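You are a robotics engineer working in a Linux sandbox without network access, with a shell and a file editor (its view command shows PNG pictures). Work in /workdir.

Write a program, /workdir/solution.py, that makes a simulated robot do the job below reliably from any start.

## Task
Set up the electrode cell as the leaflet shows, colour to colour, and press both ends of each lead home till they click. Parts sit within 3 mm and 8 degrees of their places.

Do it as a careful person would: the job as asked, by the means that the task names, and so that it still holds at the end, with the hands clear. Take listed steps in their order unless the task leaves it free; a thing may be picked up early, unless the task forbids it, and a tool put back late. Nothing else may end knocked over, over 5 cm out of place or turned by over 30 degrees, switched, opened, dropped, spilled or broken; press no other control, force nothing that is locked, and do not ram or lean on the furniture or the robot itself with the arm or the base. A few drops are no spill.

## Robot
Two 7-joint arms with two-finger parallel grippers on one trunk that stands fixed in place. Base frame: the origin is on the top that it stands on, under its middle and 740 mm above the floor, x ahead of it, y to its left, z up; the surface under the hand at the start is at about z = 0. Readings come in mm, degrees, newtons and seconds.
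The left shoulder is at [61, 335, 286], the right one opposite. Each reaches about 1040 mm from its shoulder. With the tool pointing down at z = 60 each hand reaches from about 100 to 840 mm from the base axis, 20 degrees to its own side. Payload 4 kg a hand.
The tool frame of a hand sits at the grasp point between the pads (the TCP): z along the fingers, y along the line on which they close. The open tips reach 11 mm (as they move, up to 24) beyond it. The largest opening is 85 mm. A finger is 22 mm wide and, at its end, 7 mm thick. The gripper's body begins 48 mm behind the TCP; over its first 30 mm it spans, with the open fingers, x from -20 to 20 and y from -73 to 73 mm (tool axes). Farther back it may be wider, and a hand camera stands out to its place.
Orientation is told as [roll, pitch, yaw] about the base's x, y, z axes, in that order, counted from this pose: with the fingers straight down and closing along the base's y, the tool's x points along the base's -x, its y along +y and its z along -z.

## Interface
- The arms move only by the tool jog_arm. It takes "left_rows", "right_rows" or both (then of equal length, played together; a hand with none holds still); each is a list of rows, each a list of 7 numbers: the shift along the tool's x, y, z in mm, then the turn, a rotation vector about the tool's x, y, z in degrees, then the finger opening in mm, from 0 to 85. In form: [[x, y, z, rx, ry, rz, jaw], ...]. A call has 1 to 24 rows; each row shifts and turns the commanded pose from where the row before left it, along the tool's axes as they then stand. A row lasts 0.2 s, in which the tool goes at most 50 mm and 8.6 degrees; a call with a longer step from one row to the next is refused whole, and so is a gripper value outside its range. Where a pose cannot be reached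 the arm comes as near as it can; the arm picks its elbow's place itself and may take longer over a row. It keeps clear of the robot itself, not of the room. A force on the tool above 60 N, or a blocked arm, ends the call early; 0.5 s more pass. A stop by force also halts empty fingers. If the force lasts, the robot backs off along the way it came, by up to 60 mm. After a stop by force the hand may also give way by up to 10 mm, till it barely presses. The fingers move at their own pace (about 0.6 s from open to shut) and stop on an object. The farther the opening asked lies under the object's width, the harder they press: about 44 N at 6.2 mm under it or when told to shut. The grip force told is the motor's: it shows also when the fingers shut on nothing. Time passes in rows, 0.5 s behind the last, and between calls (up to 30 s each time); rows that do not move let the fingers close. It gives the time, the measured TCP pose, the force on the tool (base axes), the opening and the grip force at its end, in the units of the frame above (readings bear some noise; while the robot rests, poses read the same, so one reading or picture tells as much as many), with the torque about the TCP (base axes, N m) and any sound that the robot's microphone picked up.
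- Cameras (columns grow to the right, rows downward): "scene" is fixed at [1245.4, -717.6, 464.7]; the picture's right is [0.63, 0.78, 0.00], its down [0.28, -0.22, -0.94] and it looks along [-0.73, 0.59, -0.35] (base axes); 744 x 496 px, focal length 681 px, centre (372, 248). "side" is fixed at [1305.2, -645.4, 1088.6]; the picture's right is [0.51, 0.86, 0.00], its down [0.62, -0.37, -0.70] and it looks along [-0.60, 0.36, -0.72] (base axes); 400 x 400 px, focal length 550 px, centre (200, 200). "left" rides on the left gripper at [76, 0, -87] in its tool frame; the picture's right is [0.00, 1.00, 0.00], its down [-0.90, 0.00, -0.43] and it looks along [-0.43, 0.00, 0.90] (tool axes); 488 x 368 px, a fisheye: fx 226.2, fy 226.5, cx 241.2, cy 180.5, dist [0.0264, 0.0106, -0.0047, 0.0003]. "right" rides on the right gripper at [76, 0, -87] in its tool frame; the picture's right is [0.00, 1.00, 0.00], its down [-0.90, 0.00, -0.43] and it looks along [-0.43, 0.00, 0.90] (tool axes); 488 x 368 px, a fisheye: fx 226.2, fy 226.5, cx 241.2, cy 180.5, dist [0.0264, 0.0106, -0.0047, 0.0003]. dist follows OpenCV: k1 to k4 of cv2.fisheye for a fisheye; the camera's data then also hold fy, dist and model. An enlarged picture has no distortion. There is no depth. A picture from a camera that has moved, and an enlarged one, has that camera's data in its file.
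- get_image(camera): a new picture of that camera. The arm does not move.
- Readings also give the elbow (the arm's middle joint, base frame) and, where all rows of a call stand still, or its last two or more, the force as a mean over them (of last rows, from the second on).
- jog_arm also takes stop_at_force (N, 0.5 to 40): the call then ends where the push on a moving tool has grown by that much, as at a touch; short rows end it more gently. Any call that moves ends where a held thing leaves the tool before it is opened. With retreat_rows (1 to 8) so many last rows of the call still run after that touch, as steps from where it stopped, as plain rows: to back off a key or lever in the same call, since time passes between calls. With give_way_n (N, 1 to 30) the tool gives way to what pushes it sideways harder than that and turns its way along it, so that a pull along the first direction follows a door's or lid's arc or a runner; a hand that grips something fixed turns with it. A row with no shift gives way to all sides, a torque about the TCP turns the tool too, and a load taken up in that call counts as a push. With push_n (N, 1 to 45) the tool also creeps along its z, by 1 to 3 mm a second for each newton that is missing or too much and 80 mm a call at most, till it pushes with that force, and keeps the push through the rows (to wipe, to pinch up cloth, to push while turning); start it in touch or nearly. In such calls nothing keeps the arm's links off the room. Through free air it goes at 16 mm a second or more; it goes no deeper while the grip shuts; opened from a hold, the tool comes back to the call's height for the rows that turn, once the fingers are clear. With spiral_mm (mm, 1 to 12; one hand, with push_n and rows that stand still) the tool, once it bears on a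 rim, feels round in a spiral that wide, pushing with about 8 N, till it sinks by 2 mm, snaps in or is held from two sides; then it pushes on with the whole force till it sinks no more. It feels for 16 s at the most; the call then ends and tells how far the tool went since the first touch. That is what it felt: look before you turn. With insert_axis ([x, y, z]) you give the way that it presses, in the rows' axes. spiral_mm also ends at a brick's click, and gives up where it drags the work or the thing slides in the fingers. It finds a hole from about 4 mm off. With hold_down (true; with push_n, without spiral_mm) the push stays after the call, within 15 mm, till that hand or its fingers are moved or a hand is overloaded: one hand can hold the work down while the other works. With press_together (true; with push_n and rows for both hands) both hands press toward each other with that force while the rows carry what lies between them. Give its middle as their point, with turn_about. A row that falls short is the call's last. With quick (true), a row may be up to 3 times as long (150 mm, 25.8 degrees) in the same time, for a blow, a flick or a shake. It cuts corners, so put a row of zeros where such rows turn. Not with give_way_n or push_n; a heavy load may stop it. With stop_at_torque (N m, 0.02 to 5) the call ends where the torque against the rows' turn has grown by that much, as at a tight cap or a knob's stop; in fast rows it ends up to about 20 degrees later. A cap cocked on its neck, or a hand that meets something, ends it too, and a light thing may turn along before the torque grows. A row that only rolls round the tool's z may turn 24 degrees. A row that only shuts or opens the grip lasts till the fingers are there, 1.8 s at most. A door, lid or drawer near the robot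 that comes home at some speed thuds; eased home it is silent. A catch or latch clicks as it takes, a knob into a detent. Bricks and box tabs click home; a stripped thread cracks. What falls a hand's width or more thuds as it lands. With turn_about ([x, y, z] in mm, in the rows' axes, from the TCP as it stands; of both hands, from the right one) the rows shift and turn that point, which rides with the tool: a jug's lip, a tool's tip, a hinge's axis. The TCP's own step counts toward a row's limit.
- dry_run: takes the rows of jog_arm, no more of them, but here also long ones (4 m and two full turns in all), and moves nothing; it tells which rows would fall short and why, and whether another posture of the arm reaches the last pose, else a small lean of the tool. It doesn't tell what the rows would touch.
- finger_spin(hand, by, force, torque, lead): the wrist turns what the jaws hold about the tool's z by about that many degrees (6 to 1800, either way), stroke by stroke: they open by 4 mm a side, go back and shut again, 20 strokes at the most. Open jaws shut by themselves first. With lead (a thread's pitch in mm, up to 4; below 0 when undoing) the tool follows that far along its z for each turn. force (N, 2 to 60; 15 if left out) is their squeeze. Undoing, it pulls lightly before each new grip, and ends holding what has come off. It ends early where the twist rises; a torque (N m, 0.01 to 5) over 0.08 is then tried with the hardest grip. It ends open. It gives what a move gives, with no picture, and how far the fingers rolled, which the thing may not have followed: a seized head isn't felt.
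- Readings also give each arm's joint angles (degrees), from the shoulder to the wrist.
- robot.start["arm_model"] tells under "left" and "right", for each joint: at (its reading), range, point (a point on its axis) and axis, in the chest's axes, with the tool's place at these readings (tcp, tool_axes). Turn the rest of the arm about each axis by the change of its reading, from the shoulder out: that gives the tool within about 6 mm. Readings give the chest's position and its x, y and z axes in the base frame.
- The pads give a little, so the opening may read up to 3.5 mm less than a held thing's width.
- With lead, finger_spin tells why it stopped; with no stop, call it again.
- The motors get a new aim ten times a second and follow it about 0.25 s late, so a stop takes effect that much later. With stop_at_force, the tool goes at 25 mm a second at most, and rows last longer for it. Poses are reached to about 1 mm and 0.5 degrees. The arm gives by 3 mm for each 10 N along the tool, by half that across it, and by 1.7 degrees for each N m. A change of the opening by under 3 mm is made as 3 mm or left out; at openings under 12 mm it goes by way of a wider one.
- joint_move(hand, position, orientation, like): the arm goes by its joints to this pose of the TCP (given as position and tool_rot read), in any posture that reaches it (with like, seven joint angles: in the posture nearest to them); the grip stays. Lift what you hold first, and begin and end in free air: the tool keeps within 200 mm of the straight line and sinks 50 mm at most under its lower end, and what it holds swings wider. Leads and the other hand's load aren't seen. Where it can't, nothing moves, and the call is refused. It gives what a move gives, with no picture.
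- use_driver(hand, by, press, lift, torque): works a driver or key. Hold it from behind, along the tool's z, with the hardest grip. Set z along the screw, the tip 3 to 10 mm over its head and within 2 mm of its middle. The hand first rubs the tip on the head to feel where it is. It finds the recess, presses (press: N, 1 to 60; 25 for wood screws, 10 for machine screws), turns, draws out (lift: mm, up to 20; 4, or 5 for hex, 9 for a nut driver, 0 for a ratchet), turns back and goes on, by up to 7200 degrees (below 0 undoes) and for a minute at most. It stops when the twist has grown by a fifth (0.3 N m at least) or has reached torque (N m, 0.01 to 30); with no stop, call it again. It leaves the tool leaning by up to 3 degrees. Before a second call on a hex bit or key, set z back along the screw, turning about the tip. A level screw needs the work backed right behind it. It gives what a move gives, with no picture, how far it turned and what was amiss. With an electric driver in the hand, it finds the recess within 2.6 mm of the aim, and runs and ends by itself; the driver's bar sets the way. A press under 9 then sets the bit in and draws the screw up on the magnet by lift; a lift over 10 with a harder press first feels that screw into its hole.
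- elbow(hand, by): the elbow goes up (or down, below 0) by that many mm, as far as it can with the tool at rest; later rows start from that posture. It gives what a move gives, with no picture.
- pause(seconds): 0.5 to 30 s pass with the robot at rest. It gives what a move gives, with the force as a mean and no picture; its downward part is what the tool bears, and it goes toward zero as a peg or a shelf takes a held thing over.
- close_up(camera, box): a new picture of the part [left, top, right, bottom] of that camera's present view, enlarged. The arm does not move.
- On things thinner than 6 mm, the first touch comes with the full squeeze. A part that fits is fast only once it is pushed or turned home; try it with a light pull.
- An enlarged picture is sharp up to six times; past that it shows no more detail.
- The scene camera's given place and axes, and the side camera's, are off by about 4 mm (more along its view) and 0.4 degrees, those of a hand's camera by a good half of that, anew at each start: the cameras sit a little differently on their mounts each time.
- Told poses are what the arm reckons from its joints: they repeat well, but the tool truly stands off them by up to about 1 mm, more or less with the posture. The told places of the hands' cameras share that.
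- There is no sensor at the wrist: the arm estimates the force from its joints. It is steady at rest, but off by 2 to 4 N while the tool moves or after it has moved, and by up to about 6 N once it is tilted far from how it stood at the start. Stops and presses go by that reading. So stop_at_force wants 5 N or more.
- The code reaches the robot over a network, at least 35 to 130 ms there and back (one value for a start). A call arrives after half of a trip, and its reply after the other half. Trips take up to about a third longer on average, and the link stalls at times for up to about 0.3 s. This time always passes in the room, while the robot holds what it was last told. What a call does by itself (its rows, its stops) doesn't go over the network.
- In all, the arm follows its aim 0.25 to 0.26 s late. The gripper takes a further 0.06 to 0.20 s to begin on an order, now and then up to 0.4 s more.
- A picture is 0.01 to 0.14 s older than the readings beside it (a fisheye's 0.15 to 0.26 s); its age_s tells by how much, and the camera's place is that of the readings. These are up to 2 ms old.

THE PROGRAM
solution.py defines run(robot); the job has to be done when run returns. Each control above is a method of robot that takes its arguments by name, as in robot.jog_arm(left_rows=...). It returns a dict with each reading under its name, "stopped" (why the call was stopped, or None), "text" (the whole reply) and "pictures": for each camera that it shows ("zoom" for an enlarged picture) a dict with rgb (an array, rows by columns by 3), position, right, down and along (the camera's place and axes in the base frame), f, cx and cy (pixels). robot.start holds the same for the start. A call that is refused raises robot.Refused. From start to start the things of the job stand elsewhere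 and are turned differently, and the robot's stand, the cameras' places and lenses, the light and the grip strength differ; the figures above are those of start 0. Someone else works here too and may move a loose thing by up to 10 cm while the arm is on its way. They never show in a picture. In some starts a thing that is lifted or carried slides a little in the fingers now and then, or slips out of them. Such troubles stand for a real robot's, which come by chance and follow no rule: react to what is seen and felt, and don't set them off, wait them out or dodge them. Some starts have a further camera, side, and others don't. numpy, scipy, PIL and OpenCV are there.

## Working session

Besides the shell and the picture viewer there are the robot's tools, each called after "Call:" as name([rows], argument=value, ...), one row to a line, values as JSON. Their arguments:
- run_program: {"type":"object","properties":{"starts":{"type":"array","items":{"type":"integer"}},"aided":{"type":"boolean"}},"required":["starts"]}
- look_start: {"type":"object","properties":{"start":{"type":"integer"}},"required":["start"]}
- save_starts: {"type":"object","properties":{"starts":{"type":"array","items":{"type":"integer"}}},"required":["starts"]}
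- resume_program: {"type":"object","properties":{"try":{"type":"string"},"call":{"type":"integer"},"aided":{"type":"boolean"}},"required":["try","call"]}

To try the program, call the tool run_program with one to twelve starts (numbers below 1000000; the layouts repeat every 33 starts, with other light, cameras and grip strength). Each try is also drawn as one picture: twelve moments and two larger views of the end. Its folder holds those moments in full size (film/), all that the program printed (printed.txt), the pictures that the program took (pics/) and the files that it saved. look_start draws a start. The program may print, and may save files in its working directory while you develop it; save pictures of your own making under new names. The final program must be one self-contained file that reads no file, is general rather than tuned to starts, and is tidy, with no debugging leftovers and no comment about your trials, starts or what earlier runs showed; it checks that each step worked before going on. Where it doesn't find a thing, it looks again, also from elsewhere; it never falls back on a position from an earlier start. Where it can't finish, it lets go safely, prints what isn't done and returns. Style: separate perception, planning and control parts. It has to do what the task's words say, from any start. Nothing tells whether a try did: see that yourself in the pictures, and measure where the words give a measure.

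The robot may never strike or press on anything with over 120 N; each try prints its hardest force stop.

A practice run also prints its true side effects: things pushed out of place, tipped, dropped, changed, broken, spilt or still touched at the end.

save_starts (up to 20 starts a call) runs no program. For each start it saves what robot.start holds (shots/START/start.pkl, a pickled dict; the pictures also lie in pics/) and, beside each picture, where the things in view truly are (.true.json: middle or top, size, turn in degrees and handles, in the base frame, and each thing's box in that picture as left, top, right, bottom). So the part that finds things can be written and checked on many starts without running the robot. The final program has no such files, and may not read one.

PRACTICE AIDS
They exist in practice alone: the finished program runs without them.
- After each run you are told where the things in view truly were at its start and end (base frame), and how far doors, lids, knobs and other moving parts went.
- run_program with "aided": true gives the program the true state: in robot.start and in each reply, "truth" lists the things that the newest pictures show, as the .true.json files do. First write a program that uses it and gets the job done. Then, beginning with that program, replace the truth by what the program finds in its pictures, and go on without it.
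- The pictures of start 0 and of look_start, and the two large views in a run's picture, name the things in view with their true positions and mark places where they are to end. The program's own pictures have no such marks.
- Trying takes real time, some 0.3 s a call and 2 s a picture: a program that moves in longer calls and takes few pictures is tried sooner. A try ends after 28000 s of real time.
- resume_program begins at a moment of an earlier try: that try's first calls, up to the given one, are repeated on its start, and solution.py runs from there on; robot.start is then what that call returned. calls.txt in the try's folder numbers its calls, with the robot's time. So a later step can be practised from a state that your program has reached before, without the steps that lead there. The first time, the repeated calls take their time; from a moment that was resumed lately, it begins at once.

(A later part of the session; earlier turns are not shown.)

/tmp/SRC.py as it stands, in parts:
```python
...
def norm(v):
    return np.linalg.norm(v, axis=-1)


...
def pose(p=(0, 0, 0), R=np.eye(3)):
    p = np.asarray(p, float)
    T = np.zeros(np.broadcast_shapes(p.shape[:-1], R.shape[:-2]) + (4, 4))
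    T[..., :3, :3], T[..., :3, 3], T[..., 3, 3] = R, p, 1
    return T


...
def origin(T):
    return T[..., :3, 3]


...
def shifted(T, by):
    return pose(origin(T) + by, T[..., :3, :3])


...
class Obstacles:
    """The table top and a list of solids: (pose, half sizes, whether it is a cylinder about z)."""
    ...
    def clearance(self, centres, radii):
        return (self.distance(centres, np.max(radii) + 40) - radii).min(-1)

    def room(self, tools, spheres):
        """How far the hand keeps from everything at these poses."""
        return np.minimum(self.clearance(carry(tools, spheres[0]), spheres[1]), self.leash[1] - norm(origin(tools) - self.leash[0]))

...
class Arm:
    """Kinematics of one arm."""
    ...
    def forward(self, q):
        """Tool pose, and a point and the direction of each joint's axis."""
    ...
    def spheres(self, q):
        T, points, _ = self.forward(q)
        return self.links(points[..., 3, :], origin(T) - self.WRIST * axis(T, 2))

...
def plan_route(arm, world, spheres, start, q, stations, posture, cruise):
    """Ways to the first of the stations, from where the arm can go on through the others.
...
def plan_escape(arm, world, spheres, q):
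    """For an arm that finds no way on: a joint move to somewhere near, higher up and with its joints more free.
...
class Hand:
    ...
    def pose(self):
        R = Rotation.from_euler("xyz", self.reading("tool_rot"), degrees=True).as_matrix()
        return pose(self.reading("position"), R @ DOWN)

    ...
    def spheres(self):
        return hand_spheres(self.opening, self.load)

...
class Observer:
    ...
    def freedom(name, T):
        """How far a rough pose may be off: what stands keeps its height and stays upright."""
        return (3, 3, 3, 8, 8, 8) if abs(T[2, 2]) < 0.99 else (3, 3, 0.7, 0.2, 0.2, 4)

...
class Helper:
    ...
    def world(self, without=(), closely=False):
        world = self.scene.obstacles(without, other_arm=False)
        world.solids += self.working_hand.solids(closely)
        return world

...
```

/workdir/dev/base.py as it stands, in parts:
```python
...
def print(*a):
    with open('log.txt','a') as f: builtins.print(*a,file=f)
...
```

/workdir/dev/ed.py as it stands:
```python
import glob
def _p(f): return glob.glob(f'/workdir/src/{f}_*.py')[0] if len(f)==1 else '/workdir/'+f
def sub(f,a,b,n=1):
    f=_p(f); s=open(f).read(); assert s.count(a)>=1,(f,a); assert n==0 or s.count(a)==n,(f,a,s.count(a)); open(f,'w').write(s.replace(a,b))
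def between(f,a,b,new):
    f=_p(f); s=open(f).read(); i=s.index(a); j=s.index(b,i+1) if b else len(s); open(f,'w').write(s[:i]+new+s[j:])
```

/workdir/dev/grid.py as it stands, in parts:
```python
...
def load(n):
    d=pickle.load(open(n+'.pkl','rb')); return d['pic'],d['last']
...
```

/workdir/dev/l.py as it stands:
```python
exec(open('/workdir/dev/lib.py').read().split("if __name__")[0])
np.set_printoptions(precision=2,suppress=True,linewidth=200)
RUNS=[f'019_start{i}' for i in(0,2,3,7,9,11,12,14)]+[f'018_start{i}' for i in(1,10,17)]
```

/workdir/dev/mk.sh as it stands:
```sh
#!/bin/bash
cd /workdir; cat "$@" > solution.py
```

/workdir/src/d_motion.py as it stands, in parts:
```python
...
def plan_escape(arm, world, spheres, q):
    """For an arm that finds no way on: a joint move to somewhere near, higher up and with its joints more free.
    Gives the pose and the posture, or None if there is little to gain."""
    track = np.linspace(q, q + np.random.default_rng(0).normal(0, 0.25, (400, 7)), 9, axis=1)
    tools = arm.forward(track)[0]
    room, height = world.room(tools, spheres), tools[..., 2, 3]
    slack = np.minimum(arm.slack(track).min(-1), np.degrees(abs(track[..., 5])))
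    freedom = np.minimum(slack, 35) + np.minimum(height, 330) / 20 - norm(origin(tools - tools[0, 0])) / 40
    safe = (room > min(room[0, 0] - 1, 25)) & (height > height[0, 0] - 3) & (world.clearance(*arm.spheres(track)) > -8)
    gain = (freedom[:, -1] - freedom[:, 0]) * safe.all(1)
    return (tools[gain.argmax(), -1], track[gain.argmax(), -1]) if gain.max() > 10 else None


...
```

```bash
cd /workdir; cat src/e_plan.py
```

```text
class Handling(NamedTuple):
    """How a kind of part is gripped, by its round body, and put in."""
    width: float
    body: tuple                         # the stretch of its axis that the pads may hold
    bite: float                         # how much of that they should
    steepest: float                     # how far the fingers may lean from that axis as it goes in
    gape: float                         # the opening to come with, the one to hold with and the one to let go with
    hold: float
    leave: float
    lift: float                         # how far it is lifted clear
    entry: float                        # how far it goes into its seat
    mouth: float                        # how far the seat's mouth lies behind the seated part's origin


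HOVER = 60.0                            # the hand takes a last look from so far before a grasp
STANDOFF = 16.0                         # and with the part so far before its seat's mouth
STRADDLE = 40.0                         # the opening with one finger inside the glass and one outside
TOPPLE = 14.0                           # how far the top of a magnet on its rim is dragged to tip it over
DANGLE = 400.0                          # how far a lead reaches down from the end that is held
DROOP = {"connector": 32 * X, "plug": 38 * Z}         # where it hangs then, in that end's frame
CORD_GAPE = 16.0                        # the opening to come to a cable with
HANDLING = {
    "glass": Handling(56, (25, 60), 22, 45, 72, 52, 66, 15, 11, 11),
    "magnet": Handling(19, (0, 11), 6.5, 0, 29, 14, 21, 15, 45, 45),
    "lid": Handling(60, (8, 22), 12, 30, 76, 55, 70, 15, 10, 8),
    "electrode": Handling(12, (-14, 14), 17, 105, 22, 6, 18, 48, 44, -14),
    "connector": Handling(15, (-10.5, 10.5), 13, 105, 22, 5, 21, 25, 10, -15),
    "plug": Handling(12, (-7, 14), 19, 105, 20, 3, 18, 25, 14, -14),
}


def centred(name, held):
    """How a round part lies in the tool frame once the pads have closed on its sides or its ends."""
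    along = axis(held, 2)
    flat = unit(along * (Y if abs(along[1]) > 0.75 else X + Z))
    place = middle(name, held) if name != "lid" else origin(held)
    R = turn(unit(np.cross(along, flat)), angle(along, flat))
    return pose(place * [1, 0, 1], R) @ shifted(held, -place)


def load_spheres(name, held):
    """Spheres round a part that lies so in the tool frame."""
    rows = []
    for T, half, _ in placed(held, KINDS[name].solids):
        radius = min(half)
        spans = [np.linspace(radius - h, h - radius, int(np.ceil((h - radius) / radius * 1.5)) + 1) for h in half]
        rows += [(*centre, radius) for centre in carry(T, block(*spans))]
    return np.array(rows)


def covered(G, stations, tip):
    """Which of these places on a part's axis the pads cover."""
    line = carry(invert(G), stations[:, None] * Z)
    return (abs(line[..., 0]) < 10.5) & (line[..., 2] < tip - 1.5) & (line[..., 2] > tip - 30)


def grasps(name, T, least=0.45):
    """Tool poses on a part, in its own frame, and how poor a hold each gives."""
    how, upright = HANDLING[sort_of(name)], is_upright(T)
    low, high = how.body
    if upright:
        rolls, stations = np.arange(0, 180, 15), high - np.array([0.5, 0.75][:1 + (name != "magnet")]) * how.bite
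    else:                                                 # close level with the table
        rolls, stations = np.degrees(np.arctan2(T[2, 1], T[2, 0])) + np.array([0, -10, 10]), np.arange(low - 6, high + 7, 2)
    roll, tilt, station, flip = grid(rolls, np.arange(-150, 151, 15), stations, [0, 180])
    keep = abs(tilt) <= (45 if upright else 150)
    roll, tilt, station, flip = roll[keep], tilt[keep], station[keep], flip[keep]
    G = spin(X, 180 * (T[2, 2] < -0.7)) @ pose(station[:, None] * Z, turn(Z, roll) @ turn(Y, tilt) @ DOWN @ turn(Z, flip))
    tools, tip = T @ G, tip_reach(how.width)
    down = -tools[:, 2, 2]
    corner = 11 * abs(tools[:, 2, 0]) + (how.gape / 2 + 7) * abs(tools[:, 2, 1])
    floor = T[2, 3] - (how.width / 2 if not upright else {"electrode": 100, "connector": 10.5}.get(sort_of(name), 0))
    depth = np.minimum(np.interp(abs(tilt), [0, 90], [how.bite / 2, 7]),
                       (tools[:, 2, 3] - corner - floor - 2) / np.maximum(down, 0.05))
    G = G @ pose((depth - tip)[:, None] * Z)
    held = 0.5 * covered(G, np.arange(low + 0.25, high, 0.5), tip).sum(1)
    weight = 12 if sort_of(name) in TAILS and least > 0.3 else 4        # what is to click needs a firm hold
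    cost = weight * (1 - np.minimum(held / (0.88 * how.bite - 0.5), 1)) + (1 - down) + 5 * abs(tools[:, 2, 1])
    keep = (held >= least * how.bite) & (down > 0.45)
    G, cost = G[keep], cost[keep]
    own = Obstacles(KINDS[name].solids[1:], -np.inf)
    cost += squeeze(np.minimum(*(own.room(G, hand_spheres(w)) for w in (how.gape, how.width))) + 0.5) / 2
    return G[np.isfinite(cost)], cost[np.isfinite(cost)]


def squeeze(room):
    """The cost of having so little room."""
    return np.where(room > 0.3, 4 * np.exp(-np.maximum(room, 0) / 2.5), np.inf)


def backed(tools, distance):
    return tools @ pose(-distance * Z)


def cheapest(cost, likeness=None):
    """The indices of the finite costs, lowest first; of those that are alike, only the lowest."""
    order = np.argsort(cost)[:np.isfinite(cost).sum()]
    if likeness is None or not len(order):
        return order
    return order[np.sort(np.unique(np.round(likeness[order]), axis=0, return_index=True)[1])]


def manner(name, G):
    """What tells grasps apart as a part goes in: their roll doesn't, unless the part's own does."""
    return np.c_[G[:, 2, 0] * 10, G[:, 2, 2] * 10, G[:, 2, 3] / 2, G[:, 0, :2] * 10 * (name == "lid"),
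                 G[:, 0, :3] * (sort_of(name) == "connector")]


def reach_costs(arm, world, tools, gape):
    """Postures and costs to come to these tool poses with open fingers, and to lift from them."""
    postures, cost = arm.best_postures(np.stack([backed(tools, HOVER), tools, shifted(tools, 50 * Z)], 1), world)
    live = np.isfinite(cost)
    cost[live] += 2 * squeeze(np.min([world.room(backed(tools[live], d), hand_spheres(gape)) for d in (0, 20, HOVER)], 0))
    return postures, cost


def shunned(scene, tools):
    """The cost of trying again much like what went wrong."""
    return sum(5 * np.exp(-(distance / 30) ** 2 - (degrees / 20) ** 2)
               for distance, degrees in (gap(miss, tools) for miss in scene.misses))


def tangle(tools, gape, strands):
    """The cost of the cables and ends that would get under the open fingers, or between them and be snagged."""
    cost = np.zeros(len(tools))
    for places, snag, touch in strands:
        local, radii = carry(invert(tools), places[:, :3]), places[:, 3]
        behind = tip_reach(gape) + 1 + radii - local[..., 2]
        x, y = abs(local[..., 0]) - radii, abs(local[..., 1]) - radii - gape / 2
        within = (behind > 0) & (x < np.interp(behind, [36, 46], [12, 22]))
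        between, under = within & (y < 0), within & (y > -2 * radii) & (y < np.interp(behind, [0, 8, 38, 48], [8, 14, 15, 36]))
        flat, thick = places[:, 2] < 4.5, radii > 3.6
        cost += np.maximum(between * np.where(flat, min(0.3 * snag, 5), snag),
                           under * np.where(thick, 12, np.where(flat, touch, max(3, snag / 6, touch)))).max(-1, initial=0)
    return cost


def pick_costs(arm, scene, name, tools, gape):
    """Postures and costs to take a part from where it is with the hand at these poses."""
    world = scene.obstacles([name], -5)
    postures, cost = reach_costs(arm, world, tools, gape)
    live = np.isfinite(cost)
    lifted = np.min([world.room(shifted(tools[live], height * Z), hand_spheres(gape - 6)) for height in (18, 36, 54)], 0)
    cost[live] += squeeze(lifted + 1) + shunned(scene, tools[live]) + tangle(tools[live], gape, scene.strands(name))
    return postures, cost


def is_overhung(scene, name):
    """Whether a loose end of a lead would catch on something as it is lifted."""
    if sort_of(name) not in TAILS:
        return False
    spheres = load_spheres(name, scene.poses[name])
    return scene.obstacles([name], -5).clearance(spheres[:, :3] + np.arange(15, 70, 8)[:, None, None] * Z, spheres[:, 3]).min() < -1


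def seat_costs(arm, scene, name, G, goals):
    """Postures and costs to put a part, gripped so, into each of the goals."""
    host, how = SEATS[name][0], HANDLING[sort_of(name)]
    world = scene.obstacles([name, host if host != "potentiostat" else "glass"], -5)
    tools = goals @ G
    before = shifted(tools, axis(goals[0], 2) * (how.entry + STANDOFF))
    postures, cost = arm.best_postures(np.stack([before, tools, backed(tools, 40)], 1), world)
    if angle(axis(G, 2), -Z) > how.steepest + 1:
        cost += np.inf
    live = np.isfinite(cost)
    if live.any():
        closed, open_ = hand_spheres(how.width), hand_spheres(how.leave)
        cost[live] += squeeze(np.min([world.room(before[live], closed), world.room(tools[live], closed),
                                      *(world.room(backed(tools[live], d), open_) for d in (0, 15, 40))], 0))
        cost[live] += shunned(scene, tools[live]) + 4 * np.exp(-np.maximum(scene.stubs().room(tools[live], closed), 0) / 4)
    return postures, cost


def seat_options(scene, name):
    """The poses that a part may take in its seat, and their costs."""
    sort, seat = sort_of(name), scene.seat(name)
    goals = seat @ spin(Z, np.arange(0, 360, 360 if sort == "lid" else 5 if sort == "connector" else 10))
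    cost = np.zeros(len(goals))
    if sort == "magnet":                                  # the fingers don't reach the glass's floor
        goals = shifted(goals, 14 * Z)
    if sort == "connector":                               # its cable should run clear of the others, toward its plug
        cable = carry(goals, TAILS[sort] + np.arange(-7, 33, 4)[:, None] * X)
        for other in (other for other in CONNECTORS if other != name):
            weight, width = (5, 12) if other in scene.seated else (14, 18)
            hindrance = weight * np.exp(-(norm((cable - origin(scene.seat(other)))[..., :2]).min(1) / width) ** 2)
            cost += hindrance - hindrance.min()
        plug_at = origin(scene.seat(name.replace("connector", "plug")) @ pose(150 * Z))
        cost += (angle(axis(goals, 0), (plug_at - origin(seat)) * [1, 1, 0]) / 130) ** 2
    return goals, cost


class Plan(NamedTuple):
    cost: float = np.inf                # infinity if there is no way
    grasp: np.ndarray = None            # the tool in the part's frame
    gape: float = 0.0
    pick_posture: np.ndarray = None
    goal: np.ndarray = None             # the part's pose
    place_posture: np.ndarray = None


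def plan_seat(arm, scene, name, grasp, posture):
    """The best way for a part that is gripped so to go into its seat, from about this posture."""
    goals, goal_costs = seat_options(scene, name)
    postures, cost = seat_costs(arm, scene, name, grasp, goals)
    cost += goal_costs + 0.5 * abs(postures - posture).max(1)
    return Plan(cost.min(), grasp, HANDLING[sort_of(name)].gape, posture, goals[cost.argmin()], postures[cost.argmin()])


def plan_install(arm, scene, name):
    """The best way to take a part from where it is to its seat."""
    T, best = scene.poses[name], Plan()
    G, hold_costs = grasps(name, T)
    if not len(G) or is_overhung(scene, name):
        return best
    picks, costs = pick_costs(arm, scene, name, T @ G, HANDLING[sort_of(name)].gape)
    costs += hold_costs
    for i in cheapest(costs, manner(name, G)):
        if costs[i] + 0.5 < best.cost:
            plan = plan_seat(arm, scene, name, G[i], picks[i])
            best = min(best, plan._replace(cost=plan.cost + costs[i]), key=lambda one: one.cost)
    return best


def free_spots(scene, name):
    """Places on the table before the potentiostat to put a part down on, and the cost of how hemmed in they are."""
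    x, y = grid(np.arange(-190, 171, 60), [-140, -180, -215])
    places, world = carry(scene.poses["potentiostat"], np.c_[x, y, 0 * x]) * [1, 1, 0], scene.tethered(name, 0, [name])
    places = places[norm(places - world.leash[0]) < world.leash[1]]
    room = Obstacles(world.solids, -np.inf).distance(places + 8 * Z) - KINDS[name].size
    cost = 2 * np.exp(-room / 25) + (name not in PLUGS) * np.exp((abs(places[:, 1]) - TABLE[1][1] + 90) / 30)
    for colour in LEADS:
        ends = [origin(scene.poses[end]) * [1, 1, 0] for end in ends_of(colour) if end in scene.poses and end != name]
        if ends:
            cost += 4 * np.exp(-norm(places[:, None] - np.linspace(ends[0], ends[-1], 20)).min(1) / 35)
        if colour != colour_of(name) and colour in scene.cables:
            cost += 4 * np.exp(-norm(places[:, None] - scene.cables[colour][:, :3]).min(1, initial=np.inf) / 25)
    cost += sum(3 * np.exp(-(norm(places - origin(T)) / 50) ** 2) for part, T in scene.laid if part == name)
    return places[room > 10], cost[room > 10]


def handy_poses(arm, scene, name):
    """Poses on the free spots, and the costs of taking a part from them to its seat. Once the end of a lead
    is let go, its cable may roll it level and turn it a little."""
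    T, how, world = scene.poses[name], HANDLING[sort_of(name)], scene.obstacles([name], -5)
    places, crowding = free_spots(scene, name)
    if not is_upright(T):
        height, R = how.width / 2, frame(axis(T, 2) * [1, 1, 0], axis(T, 0))
    elif sort_of(name) in TAILS:
        height, R = how.width / 2, frame(X, Z)
    else:
        height, R = T[2, 3] - scene.ground(name), T[:3, :3]
    level = frame(R[:, 2], R[:, 0] * [1, 1, 0]) if abs(R[2, 0]) < 0.7 else R
    spots, yaws = places[:, None] + height * Z, turn(Z, np.arange(0, 360, 30))
    poses, settled = (pose(spots, yaws @ attitude).reshape(-1, 4, 4) for attitude in (R, level))
    goals, goal_costs = seat_options(scene, name)
    G, hold_costs = grasps(name, pose(height * Z, level))
    kinds = cheapest(np.where(angle(axis(G, 2), -Z) > how.steepest + 1, np.inf, hold_costs), manner(name, G))[:60]
    rest = np.array([hold_costs[i] + (seat_costs(arm, scene, name, G[i], goals)[1] + goal_costs).min() for i in kinds])
    cost = np.full(len(poses), np.inf)
    for i in cheapest(rest)[:4 * bool(len(poses))]:
        cost = np.minimum(cost, rest[i] + reach_costs(arm, world, settled @ G[kinds[i]], how.gape)[1])
    cost = cost.reshape(-1, len(yaws))
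    cost = 0.5 * cost + 0.25 * sum(np.minimum(np.roll(cost, side, 1), cost + 6) for side in (-1, 1))
    again = sum(2 * np.exp(-(angle(axis(poses, 2), axis(T, 2)) / 30) ** 2) for part, T in scene.laid if part == name)
    return poses, (cost + crowding[:, None]).ravel() + again


def plan_fetch(arm, scene, name, poses, onward):
    """The best way to put a part down in one of the handy poses. For that any hold will do, also one by its
    ends or a skew one, in which the closing fingers turn it. The cost is that of going on from there,
    or that of the grip if it is greater."""
    T, how, world = scene.poses[name], HANDLING[sort_of(name)], scene.obstacles([name], -5)
    G, hold_costs = grasps(name, T, 0.2)
    if not len(G) or not np.isfinite(onward).any() or is_overhung(scene, name):
        return Plan()
    poses, onward = poses[np.isfinite(onward)], onward[np.isfinite(onward)]
    distance, degrees = gap(T, poses)
    stations = np.arange(-30.0, 30)
    pads = covered(G, stations + np.mean(how.body) * (name == "glass"), tip_reach(how.width))
    off_middle = abs(pads @ stations) / np.maximum(pads.sum(1), 1)
    holds = [(0, 0)] if is_upright(T) else [(0, skew) for skew in (0, -15, 15, -30, 30, -45, 45)]
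    holds += [(90, skew) for skew in (0, -15, 15, -30, 30) if len(holds) > 1 and sort_of(name) == "connector"]
    best, lowest = Plan(), np.inf
    for across, skew in holds:
        K, gape = spin(T[2, :3], across + skew), how.gape + across / 12 + 32 * np.sin(np.radians(abs(skew)))
        picks, costs = pick_costs(arm, scene, name, T @ K @ G, gape)
        costs += hold_costs + (skew / (13 if scene.wedged else 22)) ** 2 + across / 90 + (off_middle / 2) ** 2 * bool(across or skew)
        costs += squeeze(np.minimum(Obstacles(KINDS[name].solids, -np.inf).room(K @ G, hand_spheres(gape)) + 2,
                                    Obstacles(KINDS[name].solids[1:], -np.inf).room(K @ G, hand_spheres(gape - 7)) + 2))
        grips = spin(T[2, :3], across) @ G
        for i in cheapest(costs, np.c_[G[:, :3, 2] * 10, G[:, :3, 0]])[:60 if name in CONNECTORS and is_upright(T) else 3]:
            if costs[i] + onward.min() < lowest:
                postures, cost = reach_costs(arm, world, poses @ grips[i], gape)
                cost += costs[i] + onward + distance / 250 + degrees / 90 + 0.5 * abs(postures - picks[i]).max(1)
                if cost.min() < lowest:
                    j, lowest = cost.argmin(), cost.min()
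                    best = Plan(max(onward[j], costs[i] - 2), K @ G[i], gape, picks[i], poses[j], postures[j])
    return best


class Hoist(NamedTuple):
    """A way to move an end of a lead by its cable."""
    cost: float = np.inf
    tool: np.ndarray = None             # the pose to grip the cable at
    pick_posture: np.ndarray = None
    hang: float = 0.0                   # how far the end dangles below the fingers
    touchdown: np.ndarray = None        # the pose at which it meets the table again
    release: np.ndarray = None          # and the one at which it lies there
    place_posture: np.ndarray = None


def plan_hoist(arm, scene, name, cord):
    """The best way to lift an end that the fingers can't get at, and to lay it out on a free spot."""
    world, tip = scene.obstacles([name], -5), tip_reach(CORD_GAPE)
    sure = np.flatnonzero((cord.lengths > 10) & (cord.errors < 4))
    which, tilt, bearing, roll = grid(sure, [0, 20, 40], np.arange(0, 360, 45), np.arange(0, 360, 22.5))
    which, R = which.astype(int), turn(Z, bearing) @ turn(Y, tilt) @ DOWN @ turn(Z, roll)
    askew = abs(cord.directions[which, None] @ R)[:, 0]
    corner = 11 * abs(R[:, 2, 0]) + (CORD_GAPE / 2 + 7) * abs(R[:, 2, 1])
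    depth = np.minimum(8.0, (cord.places[which, 2] + 1.5 - corner) / -R[:, 2, 2])
    keep = (askew[:, 1] < 0.4) & (askew[:, 2] < 0.8) & (depth > 1.5) & ((tilt > 0) | (bearing == 0))
    which, tools = which[keep], backed(pose(cord.places[which], R), (tip - depth)[:, None])[keep]
    spots, crowding = free_spots(scene, name)
    if not len(tools) or not len(spots):
        return Hoist()
    own = scene.cables[colour_of(name)]
    strands = [(own[own[:, 3] > 3.6], 14, 1), *scene.strands(name)[3:]]
    picks, costs = reach_costs(arm, world, tools, CORD_GAPE)
    costs += (3 * askew[keep, 1] + (8 - depth[keep]) / 4 + (cord.lengths / 30 + cord.errors / 3)[which]
              + shunned(scene, tools) + tangle(tools, CORD_GAPE, strands)
              + squeeze(np.min([world.room(shifted(tools, height * Z), hand_spheres(0)) for height in (20, 40, 60)], 0)))
    spot, yaw = grid(range(len(spots)), np.arange(0, 360, 45))
    crowding += 3 * np.exp(-norm(spots - origin(scene.poses[name])) / 60)
    spots, crowding = spots[spot.astype(int)], crowding[spot.astype(int)]
    toward_cell, best = unit((origin(scene.seat("glass")) - spots) * [1, 0.2, 0]), Hoist()
    for i in cheapest(costs, which[:, None] // 3)[:4]:
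        length, R = cord.lengths[which[i]], turn(Z, yaw) @ tools[i, :3, :3]
        hang = length + 2 * KINDS[name].size
        touchdown = pose(spots + (hang + tip) * Z, R)
        release = pose(spots + (hang - KINDS[name].size) * toward_cell + (tip + 14) * Z, R)
        world = scene.tethered(name, length, [name])
        postures, cost = arm.best_postures(np.stack([touchdown, release, backed(release, 50)], 1), world)
        cost += (costs[i] + crowding + abs(postures - picks[i]).max(1) + angle(heading(yaw), X) / 90
                 + squeeze(np.min([world.room(T, hand_spheres(CORD_GAPE)) for T in (touchdown, release)], 0) / 4))
        if cost.min() < best.cost:
            j = cost.argmin()
            best = Hoist(cost[j], tools[i], picks[i], hang, touchdown[j], release[j], postures[j])
    return best


def plan_layout(arm, scene, name, held, plan):
    """Ways to lift a lead by one end, from above the other, and to let the other down on a free spot: four tool poses
    and a posture each. They are near to the pose and the posture in which the held end is to be put down or in."""
    other, world = other_end(name), scene.obstacles()
    spots, crowding = free_spots(scene, other)
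    x, y, _ = carry(invert(scene.poses["potentiostat"]), spots).T
    crowding += 6 * np.exp(-norm(spots - origin(plan.goal)) / 60) + abs(x + 130) / 200 + abs(y + 215) / 30
    if not len(spots):
        return []
    spot = spots[crowding.argmin()]
    start = origin(scene.poses[other]) * [1, 1, 0] if other in scene.poses else spot
    places = np.array([start + 280 * Z, start + (DANGLE + 180) * Z, spot + (DANGLE + 180) * Z, spot + (DANGLE - 60) * Z])
    yaw, lean = grid(np.arange(0, 360, 15), [0, 25, 50])
    outward = turn(Z, np.degrees(np.arctan2(*(places - arm.shoulder).T[1::-1])))
    attitudes = outward @ (turn(Y, -lean) @ turn(Z, yaw) @ (plan.goal @ invert(held))[:3, :3])[:, None]
    wished = pose(places, attitudes) @ pose(-carry(held, DROOP[sort_of(name)]))
    tools = np.array([[arm.raised(T, 0) for T in stops] for stops in wished])
    postures, cost = arm.best_postures(tools[:, ::-1], world, 2.2)
    cost += (gap(tools, wished)[0] @ [0, 0.005, 0.01, 0.03] + lean / 25 + abs(postures - plan.place_posture).max(1)
             + squeeze(world.room(tools, hand_spheres(15)).min(1) / 4))
    if name in scene.threaded:                            # the other hand has to get under it
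        cost += lean / 5 + 10 * np.maximum(0.5 - axis(tools[:, 2], 2) @ unit(X - 0.5 * scene.open_side * Y), 0)
    return [(tools[i], arm.solve(tools[i, 0], postures[i], 12)[0]) for i in cheapest(cost)[:5]]


def plan_touch(arm, world, places):
    """The tool pose and the posture to bear down on one of these places with closed fingertips."""
    which, tilt, bearing, roll = grid(range(len(places)), [0, 15, 30], np.arange(0, 360, 45), np.arange(0, 360, 45))
    R = turn(Z, bearing) @ turn(Y, tilt) @ DOWN @ turn(Z, roll)
    corner = 11 * abs(R[:, 2, 0]) + 7 * abs(R[:, 2, 1])
    tools = backed(pose(places[which.astype(int)] + corner[:, None] * Z, R), tip_reach(0))
    postures, cost = arm.best_postures(np.stack([backed(tools, HOVER), tools], 1), world)
    cost += tilt / 30 + squeeze(np.min([world.room(backed(tools, d), hand_spheres(0)) for d in (0, HOVER)], 0) / 8)
    return [(tools[i], postures[i]) for i in cheapest(cost)[:6]]


def plan_pinch(arm, world, connector):
    """Tool poses and postures to pinch the cable that hangs out of a connector's bore."""
    bearing, tilt, flip = grid(np.arange(0, 360, 15), [90, 70], [0, 180])
    tools = backed(connector @ pose(-36 * Z, turn(Z, bearing) @ turn(Y, tilt) @ turn(Z, flip)), 8)
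    postures, cost = arm.best_postures(np.stack([backed(tools, HOVER), tools], 1), world)
    cost += squeeze(np.min([world.room(backed(tools, d), hand_spheres(STRADDLE)) for d in (0, HOVER)], 0))
    return [(tools[i], postures[i]) for i in cheapest(cost)[:6]]


def plan_press(arm, scene, name):
    """Tool poses and postures at which an end is pressed home: by a connector's top, or by the
    shoulder of a plug, with the fingers round its tail."""
    if name in CONNECTORS:
        return plan_touch(arm, scene.obstacles([name, SEATS[name][0]]), carry(scene.seat(name), 10.5 * Z)[None])
    seat, world = scene.seat(name), scene.obstacles([name])
    tools = pose(carry(seat, (14 + 11) * Z) + (tip_reach(7) - 8) * Z, frame(-Z, axis(seat, 2) * [[1], [-1]]))
    postures, cost = arm.best_postures(np.stack([backed(tools, HOVER), tools], 1), world)
    return [(tools[i], postures[i]) for i in cheapest(cost)]


def plan_topple(arm, scene):
    """How to tip over a magnet that stands on its rim: closed fingertips drag its top toward the more open side.
    Gives the opening, the tool poses at both ends of the stroke, and the posture."""
    T, world = scene.poses["magnet"], scene.obstacles(["magnet"])
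    top, ways = middle("magnet", T) + 9.5 * Z, axis(T, 2) * [[1], [-1]]
    way = ways[Obstacles(world.solids, -np.inf).distance(top + 25 * ways).argmax()]
    for tool, posture in plan_touch(arm, world, top[None]):
        return 0, tool, shifted(tool, TOPPLE * way), posture
    raise Trouble("no finger gets at the magnet")


def plan_nudge(arm, scene):
    """How to drag the magnet toward the middle of the glass, or off its rim, with one fingertip on its top while
    the other finger stays outside the wall. Gives the same as plan_topple."""
    T = scene.poses["magnet"]
    glass, magnet = origin(scene.poses["glass"]), middle("magnet", T)
    stroke = glass - magnet if is_upright(T) else np.copysign(TOPPLE, (glass - magnet) @ axis(T, 2)) * axis(T, 2)
    bearing, flip, lean, radius, share = grid(np.arange(0, 360, 15), [0, 180], [3, 8], np.arange(2, 14), [1, 0.7, 0.5, 0.3])
    spheres, half = hand_spheres(STRADDLE), share[:, None] * stroke * [0.5, 0.5, 0]
    edges = pose(glass + heading(bearing) * radius[:, None] + (15 if is_upright(T) else 23) * Z,
                 turn(Z, bearing - 90) @ turn(X, -lean) @ DOWN)         # of the fingertip, halfway along
    midway = edges @ pose([0, STRADDLE / 2, -tip_reach(STRADDLE)]) @ spin(Z, flip)
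    strokes = np.stack([shifted(midway, -half), shifted(midway, half)], 1)
    beside = abs(carry(invert(shifted(edges, -half)), magnet))
    off_top = np.hypot(np.maximum(beside[:, 0] - 10, 0), beside[:, 1])
    points = carry(strokes, spheres[0]) - glass
    wall = np.hypot(norm(points[..., :2]) - 26.5, np.maximum(points[..., 2] - 58.5, 0)) - 1.5 - spheres[1]
    world = scene.obstacles(["glass", "magnet"])
    postures, cost = arm.best_postures(strokes, world)
    cost += (squeeze(wall.min((1, 2))) + squeeze(world.room(strokes, spheres).min(1)) + 4 * (1 - share)
             + squeeze((7.5 if is_upright(T) else 4.5) - off_top))
    if cost.min() == np.inf:
        raise Trouble("no finger gets at the magnet")
    return STRADDLE, *strokes[cost.argmin()], postures[cost.argmin()]
```

```bash
cd /workdir; cat > /tmp/e1.py <<'E'
exec(open('/workdir/dev/ed.py').read())
sub('d','''    """For an arm that finds no way on: a joint move to somewhere near, higher up and with its joints more free.
    Gives the pose and the posture, or None if there is little to gain."""''','''    """For an arm that finds no way on: a joint move to somewhere near and higher up, with its joints more free and
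    more room overhead. Gives the pose and the posture, or None if there is little to gain."""''')
sub('d','''    gain = (freedom[:, -1] - freedom[:, 0]) * safe.all(1)
''','''    overhead = np.min([world.room(shifted(tools[:, [0, -1]], up * Z), spheres) for up in (50, 100, 150)], 0).clip(-20, 20)
    gain = (freedom[:, -1] + overhead[:, 1] - freedom[:, 0] - overhead[:, 0]) * safe.all(1)
''')
E
python /tmp/e1.py; cat > dev/t56.py <<'E'
exec(open('/workdir/dev/l.py').read())
for f in sorted(glob.glob('/workdir/runs/06[0-9]*/v/route*.pk')):
    D=os.path.dirname(f)+'/'; d=pickle.load(open(f,'rb')); w=Obstacles(d['solids'],0)
    st=pickle.load(open(D+'start.pk','rb')); arm=Arm(st['arm_model'][d['hand']],pose(st['chest position'],np.array(st['chest axes']).T))
    t=time.time(); e=plan_escape(arm,w,d['sp'],d['q']); t=time.time()-t
    if e is None: continue
    legs=next(plan_route(arm,w,d['sp'],e[0],e[1],d['st'],d['po'],d['cruise']),None)
    print(f[14:], d['hand'], origin(d['start']).round(),'room',w.room(d['start'],d['sp']).round(),'->',origin(e[0]).round(), np.degrees(e[1]-d['q']).round(), 'route after', legs is not None, f'{t:.1f}s')
E
dev/mk.sh src/*.py; python dev/t56.py | head -50
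```

```text
060_start119/v/route423.pk right [ 449. -322.  200.] room 174.0 -> [ 506. -141.  417.] [  2.  -5.  -7. -25.  -7.  31. -18.] route after True 0.2s
060_start130/v/route780.pk right [ 442. -152.  222.] room 56.0 -> [ 516. -232.  333.] [ -7. -14.  -9. -14.   5.  11.  -7.] route after False 0.6s
060_start150/v/route494.pk right [386.  79. 200.] room 81.0 -> [393. 102. 342.] [ 12.  -8.   3. -10.   6. -19.   4.] route after True 0.3s
060_start150/v/route502.pk right [ 790. -126.  240.] room 215.0 -> [ 814. -223.  349.] [ -1.  -7.  -5.  -5.  -3. -23.  -7.] route after True 0.2s
067_start155/v/route640.pk right [ 425. -120.  184.] room 17.0 -> [372.   3. 268.] [  8. -20.  -7.  -3.   1.  -3. -18.] route after False 0.7s
067_start158/v/route477.pk right [335. 226. 315.] room 73.0 -> [356. 242. 317.] [ 1.  4.  3. -3. -9. -4. -5.] route after False 0.3s
067_start158/v/route670.pk right [235. 210. 165.] room 46.0 -> [136. 134. 242.] [-13. -16. -15.  19. -13.  -8.  28.] route after True 0.4s
067_start158/v/route671.pk right [235. 210. 165.] room 46.0 -> [136. 134. 242.] [-13. -16. -15.  19. -13.  -8.  28.] route after True 0.4s
067_start170/v/route555.pk right [280. 272. 168.] room 21.0 -> [331.  92. 340.] [ -5. -29.   8.  12.   8.  13.   6.] route after True 0.4s
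067_start170/v/route708.pk right [255. 311. 324.] room 51.0 -> [408.   3. 366.] [ -1. -22.  20.  21. -16.  11. -11.] route after False 0.4s
067_start170/v/route733.pk right [250. 313. 311.] room 50.0 -> [350. 152. 400.] [-15. -18.  -5.  18.   7.   5. -18.] route after False 0.4s
067_start170/v/route757.pk right [254. 313. 320.] room 53.0 -> [410.   5. 363.] [ -1. -22.  20.  21. -16.  11. -11.] route after False 0.4s
067_start170/v/route805.pk right [324. 310. 355.] room 30.0 -> [550. 191. 369.] [-10.   3.   3.  -5. -29.  -7.  22.] route after False 0.4s
```

```bash
cd /workdir; cat > dev/t57.py <<'E'
exec(open('/workdir/dev/l.py').read())
f='/workdir/runs/067_start158/v/route692.pk'
D=os.path.dirname(f)+'/'; d=pickle.load(open(f,'rb')); world=Obstacles(d['solids'],0); spheres=d['sp']; q=d['q']
st=pickle.load(open(D+'start.pk','rb')); arm=Arm(st['arm_model'][d['hand']],pose(st['chest position'],np.array(st['chest axes']).T))
track = np.linspace(q, q + np.random.default_rng(0).normal(0, 0.25, (400, 7)), 9, axis=1)
tools = arm.forward(track)[0]
room, height = world.room(tools, spheres), tools[..., 2, 3]
slack = np.minimum(arm.slack(track).min(-1), np.degrees(abs(track[..., 5])))
freedom = np.minimum(slack, 35) + np.minimum(height, 330) / 20 - norm(origin(tools - tools[0, 0])) / 40
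a=(room > min(room[0, 0] - 1, 25)).all(1); b=(height > height[0, 0] - 3).all(1); c=(world.clearance(*arm.spheres(track)) > -8).all(1)
print(a.sum(),b.sum(),c.sum(),(a&b&c).sum())
overhead = np.min([world.room(shifted(tools[:, [0, -1]], up * Z), spheres) for up in (50, 100, 150)], 0).clip(-20, 20)
print(overhead[0,0])
for i in np.flatnonzero(a&b&c): print(origin(tools[i,-1]).round(), overhead[i,1].round(), (freedom[i,-1]-freedom[i,0]).round(), slack[i,-1].round())
for s in d['solids']:
    o=Obstacles([s],-np.inf); r=o.room(shifted(d['start'],np.array([0,50,100,150])[:,None]*Z),spheres); c=o.clearance(*arm.spheres(q))
    if r.min()<40 or c<40: print(origin(s[0]).round(), s[1].round(), r.round(), c.round())
E
python dev/t57.py
```

```text
12 237 107 3
-20.0
[235. 237. 174.] -18.0 7.0 34.0
[287. 218. 243.] -20.0 -0.0 25.0
[216. 233. 188.] -18.0 -0.0 26.0
[155. 306. 757.] [ 60.  60. 207.] [inf inf 75. 28.] inf
[299. 271. 731.] [ 60.  60. 130.] [ inf  37.  -2. -13.] 115.0
[321. 270. 608.] [84. 28. 32.] [ inf  12. -18. -23.] 41.0
[299. 270. 543.] [22. 76. 68.] [22. 17. 13.  8.] 13.0
```

```bash
cd /workdir; cat > /tmp/e1.py <<'E'
exec(open('/workdir/dev/ed.py').read())
sub('d','normal(0, 0.25, (400, 7)), 9, axis=1)','normal(0, 0.25, (800, 7)), 9, axis=1)')
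sub('d','safe = (room > min(room[0, 0] - 1, 25))','safe = (room > np.clip(0.5 * room[0, 0], 11, 25))')
E
python /tmp/e1.py; dev/mk.sh src/*.py; python dev/t56.py | head -50
```

```text
060_start119/v/route423.pk right [ 449. -322.  200.] room 174.0 -> [ 547. -227.  433.] [ 15.  -8.   8. -27.   7.  20.  -3.] route after True 0.9s
060_start130/v/route780.pk right [ 442. -152.  222.] room 56.0 -> [ 528. -197.  328.] [  1. -15.  -5. -18.   3.  15.  -9.] route after False 1.2s
060_start150/v/route494.pk right [386.  79. 200.] room 81.0 -> [393. 102. 342.] [ 12.  -8.   3. -10.   6. -19.   4.] route after True 0.7s
060_start150/v/route502.pk right [ 790. -126.  240.] room 215.0 -> [ 864. -172.  322.] [ 15.  -2.  11. -14.  -0. -21. -12.] route after True 0.5s
067_start155/v/route640.pk right [ 425. -120.  184.] room 17.0 -> [324.  71. 228.] [  7. -27.  -9. -10. -10. -21.  11.] route after False 1.6s
067_start158/v/route477.pk right [335. 226. 315.] room 73.0 -> [356. 242. 317.] [ 1.  4.  3. -3. -9. -4. -5.] route after False 0.7s
067_start158/v/route670.pk right [235. 210. 165.] room 46.0 -> [238. 127. 296.] [ -5. -27.  -3.  26.   5. -10.   7.] route after True 0.8s
067_start158/v/route671.pk right [235. 210. 165.] room 46.0 -> [238. 127. 296.] [ -5. -27.  -3.  26.   5. -10.   7.] route after True 0.7s
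067_start158/v/route692.pk right [231. 240. 165.] room 22.0 -> [210. 300. 184.] [  9.  -6.  18.   4. -14. -15. -16.] route after True 0.8s
067_start158/v/route693.pk right [231. 240. 165.] room 22.0 -> [210. 300. 184.] [  9.  -6.  18.   4. -14. -15. -16.] route after True 0.8s
067_start170/v/route555.pk right [280. 272. 168.] room 21.0 -> [331.  92. 340.] [ -5. -29.   8.  12.   8.  13.   6.] route after True 0.7s
067_start170/v/route708.pk right [255. 311. 324.] room 51.0 -> [449. 151. 366.] [-12.  -9.  10.  13.  13.   2.   4.] route after False 0.8s
067_start170/v/route733.pk right [250. 313. 311.] room 50.0 -> [424. 106. 333.] [-9. -6.  6.  9. -7. 19. -4.] route after False 0.7s
067_start170/v/route757.pk right [254. 313. 320.] room 53.0 -> [425. 108. 342.] [-9. -6.  6.  9. -7. 19. -4.] route after False 0.7s
067_start170/v/route805.pk right [324. 310. 355.] room 30.0 -> [550. 191. 369.] [-10.   3.   3.  -5. -29.  -7.  22.] route after False 0.7s
```

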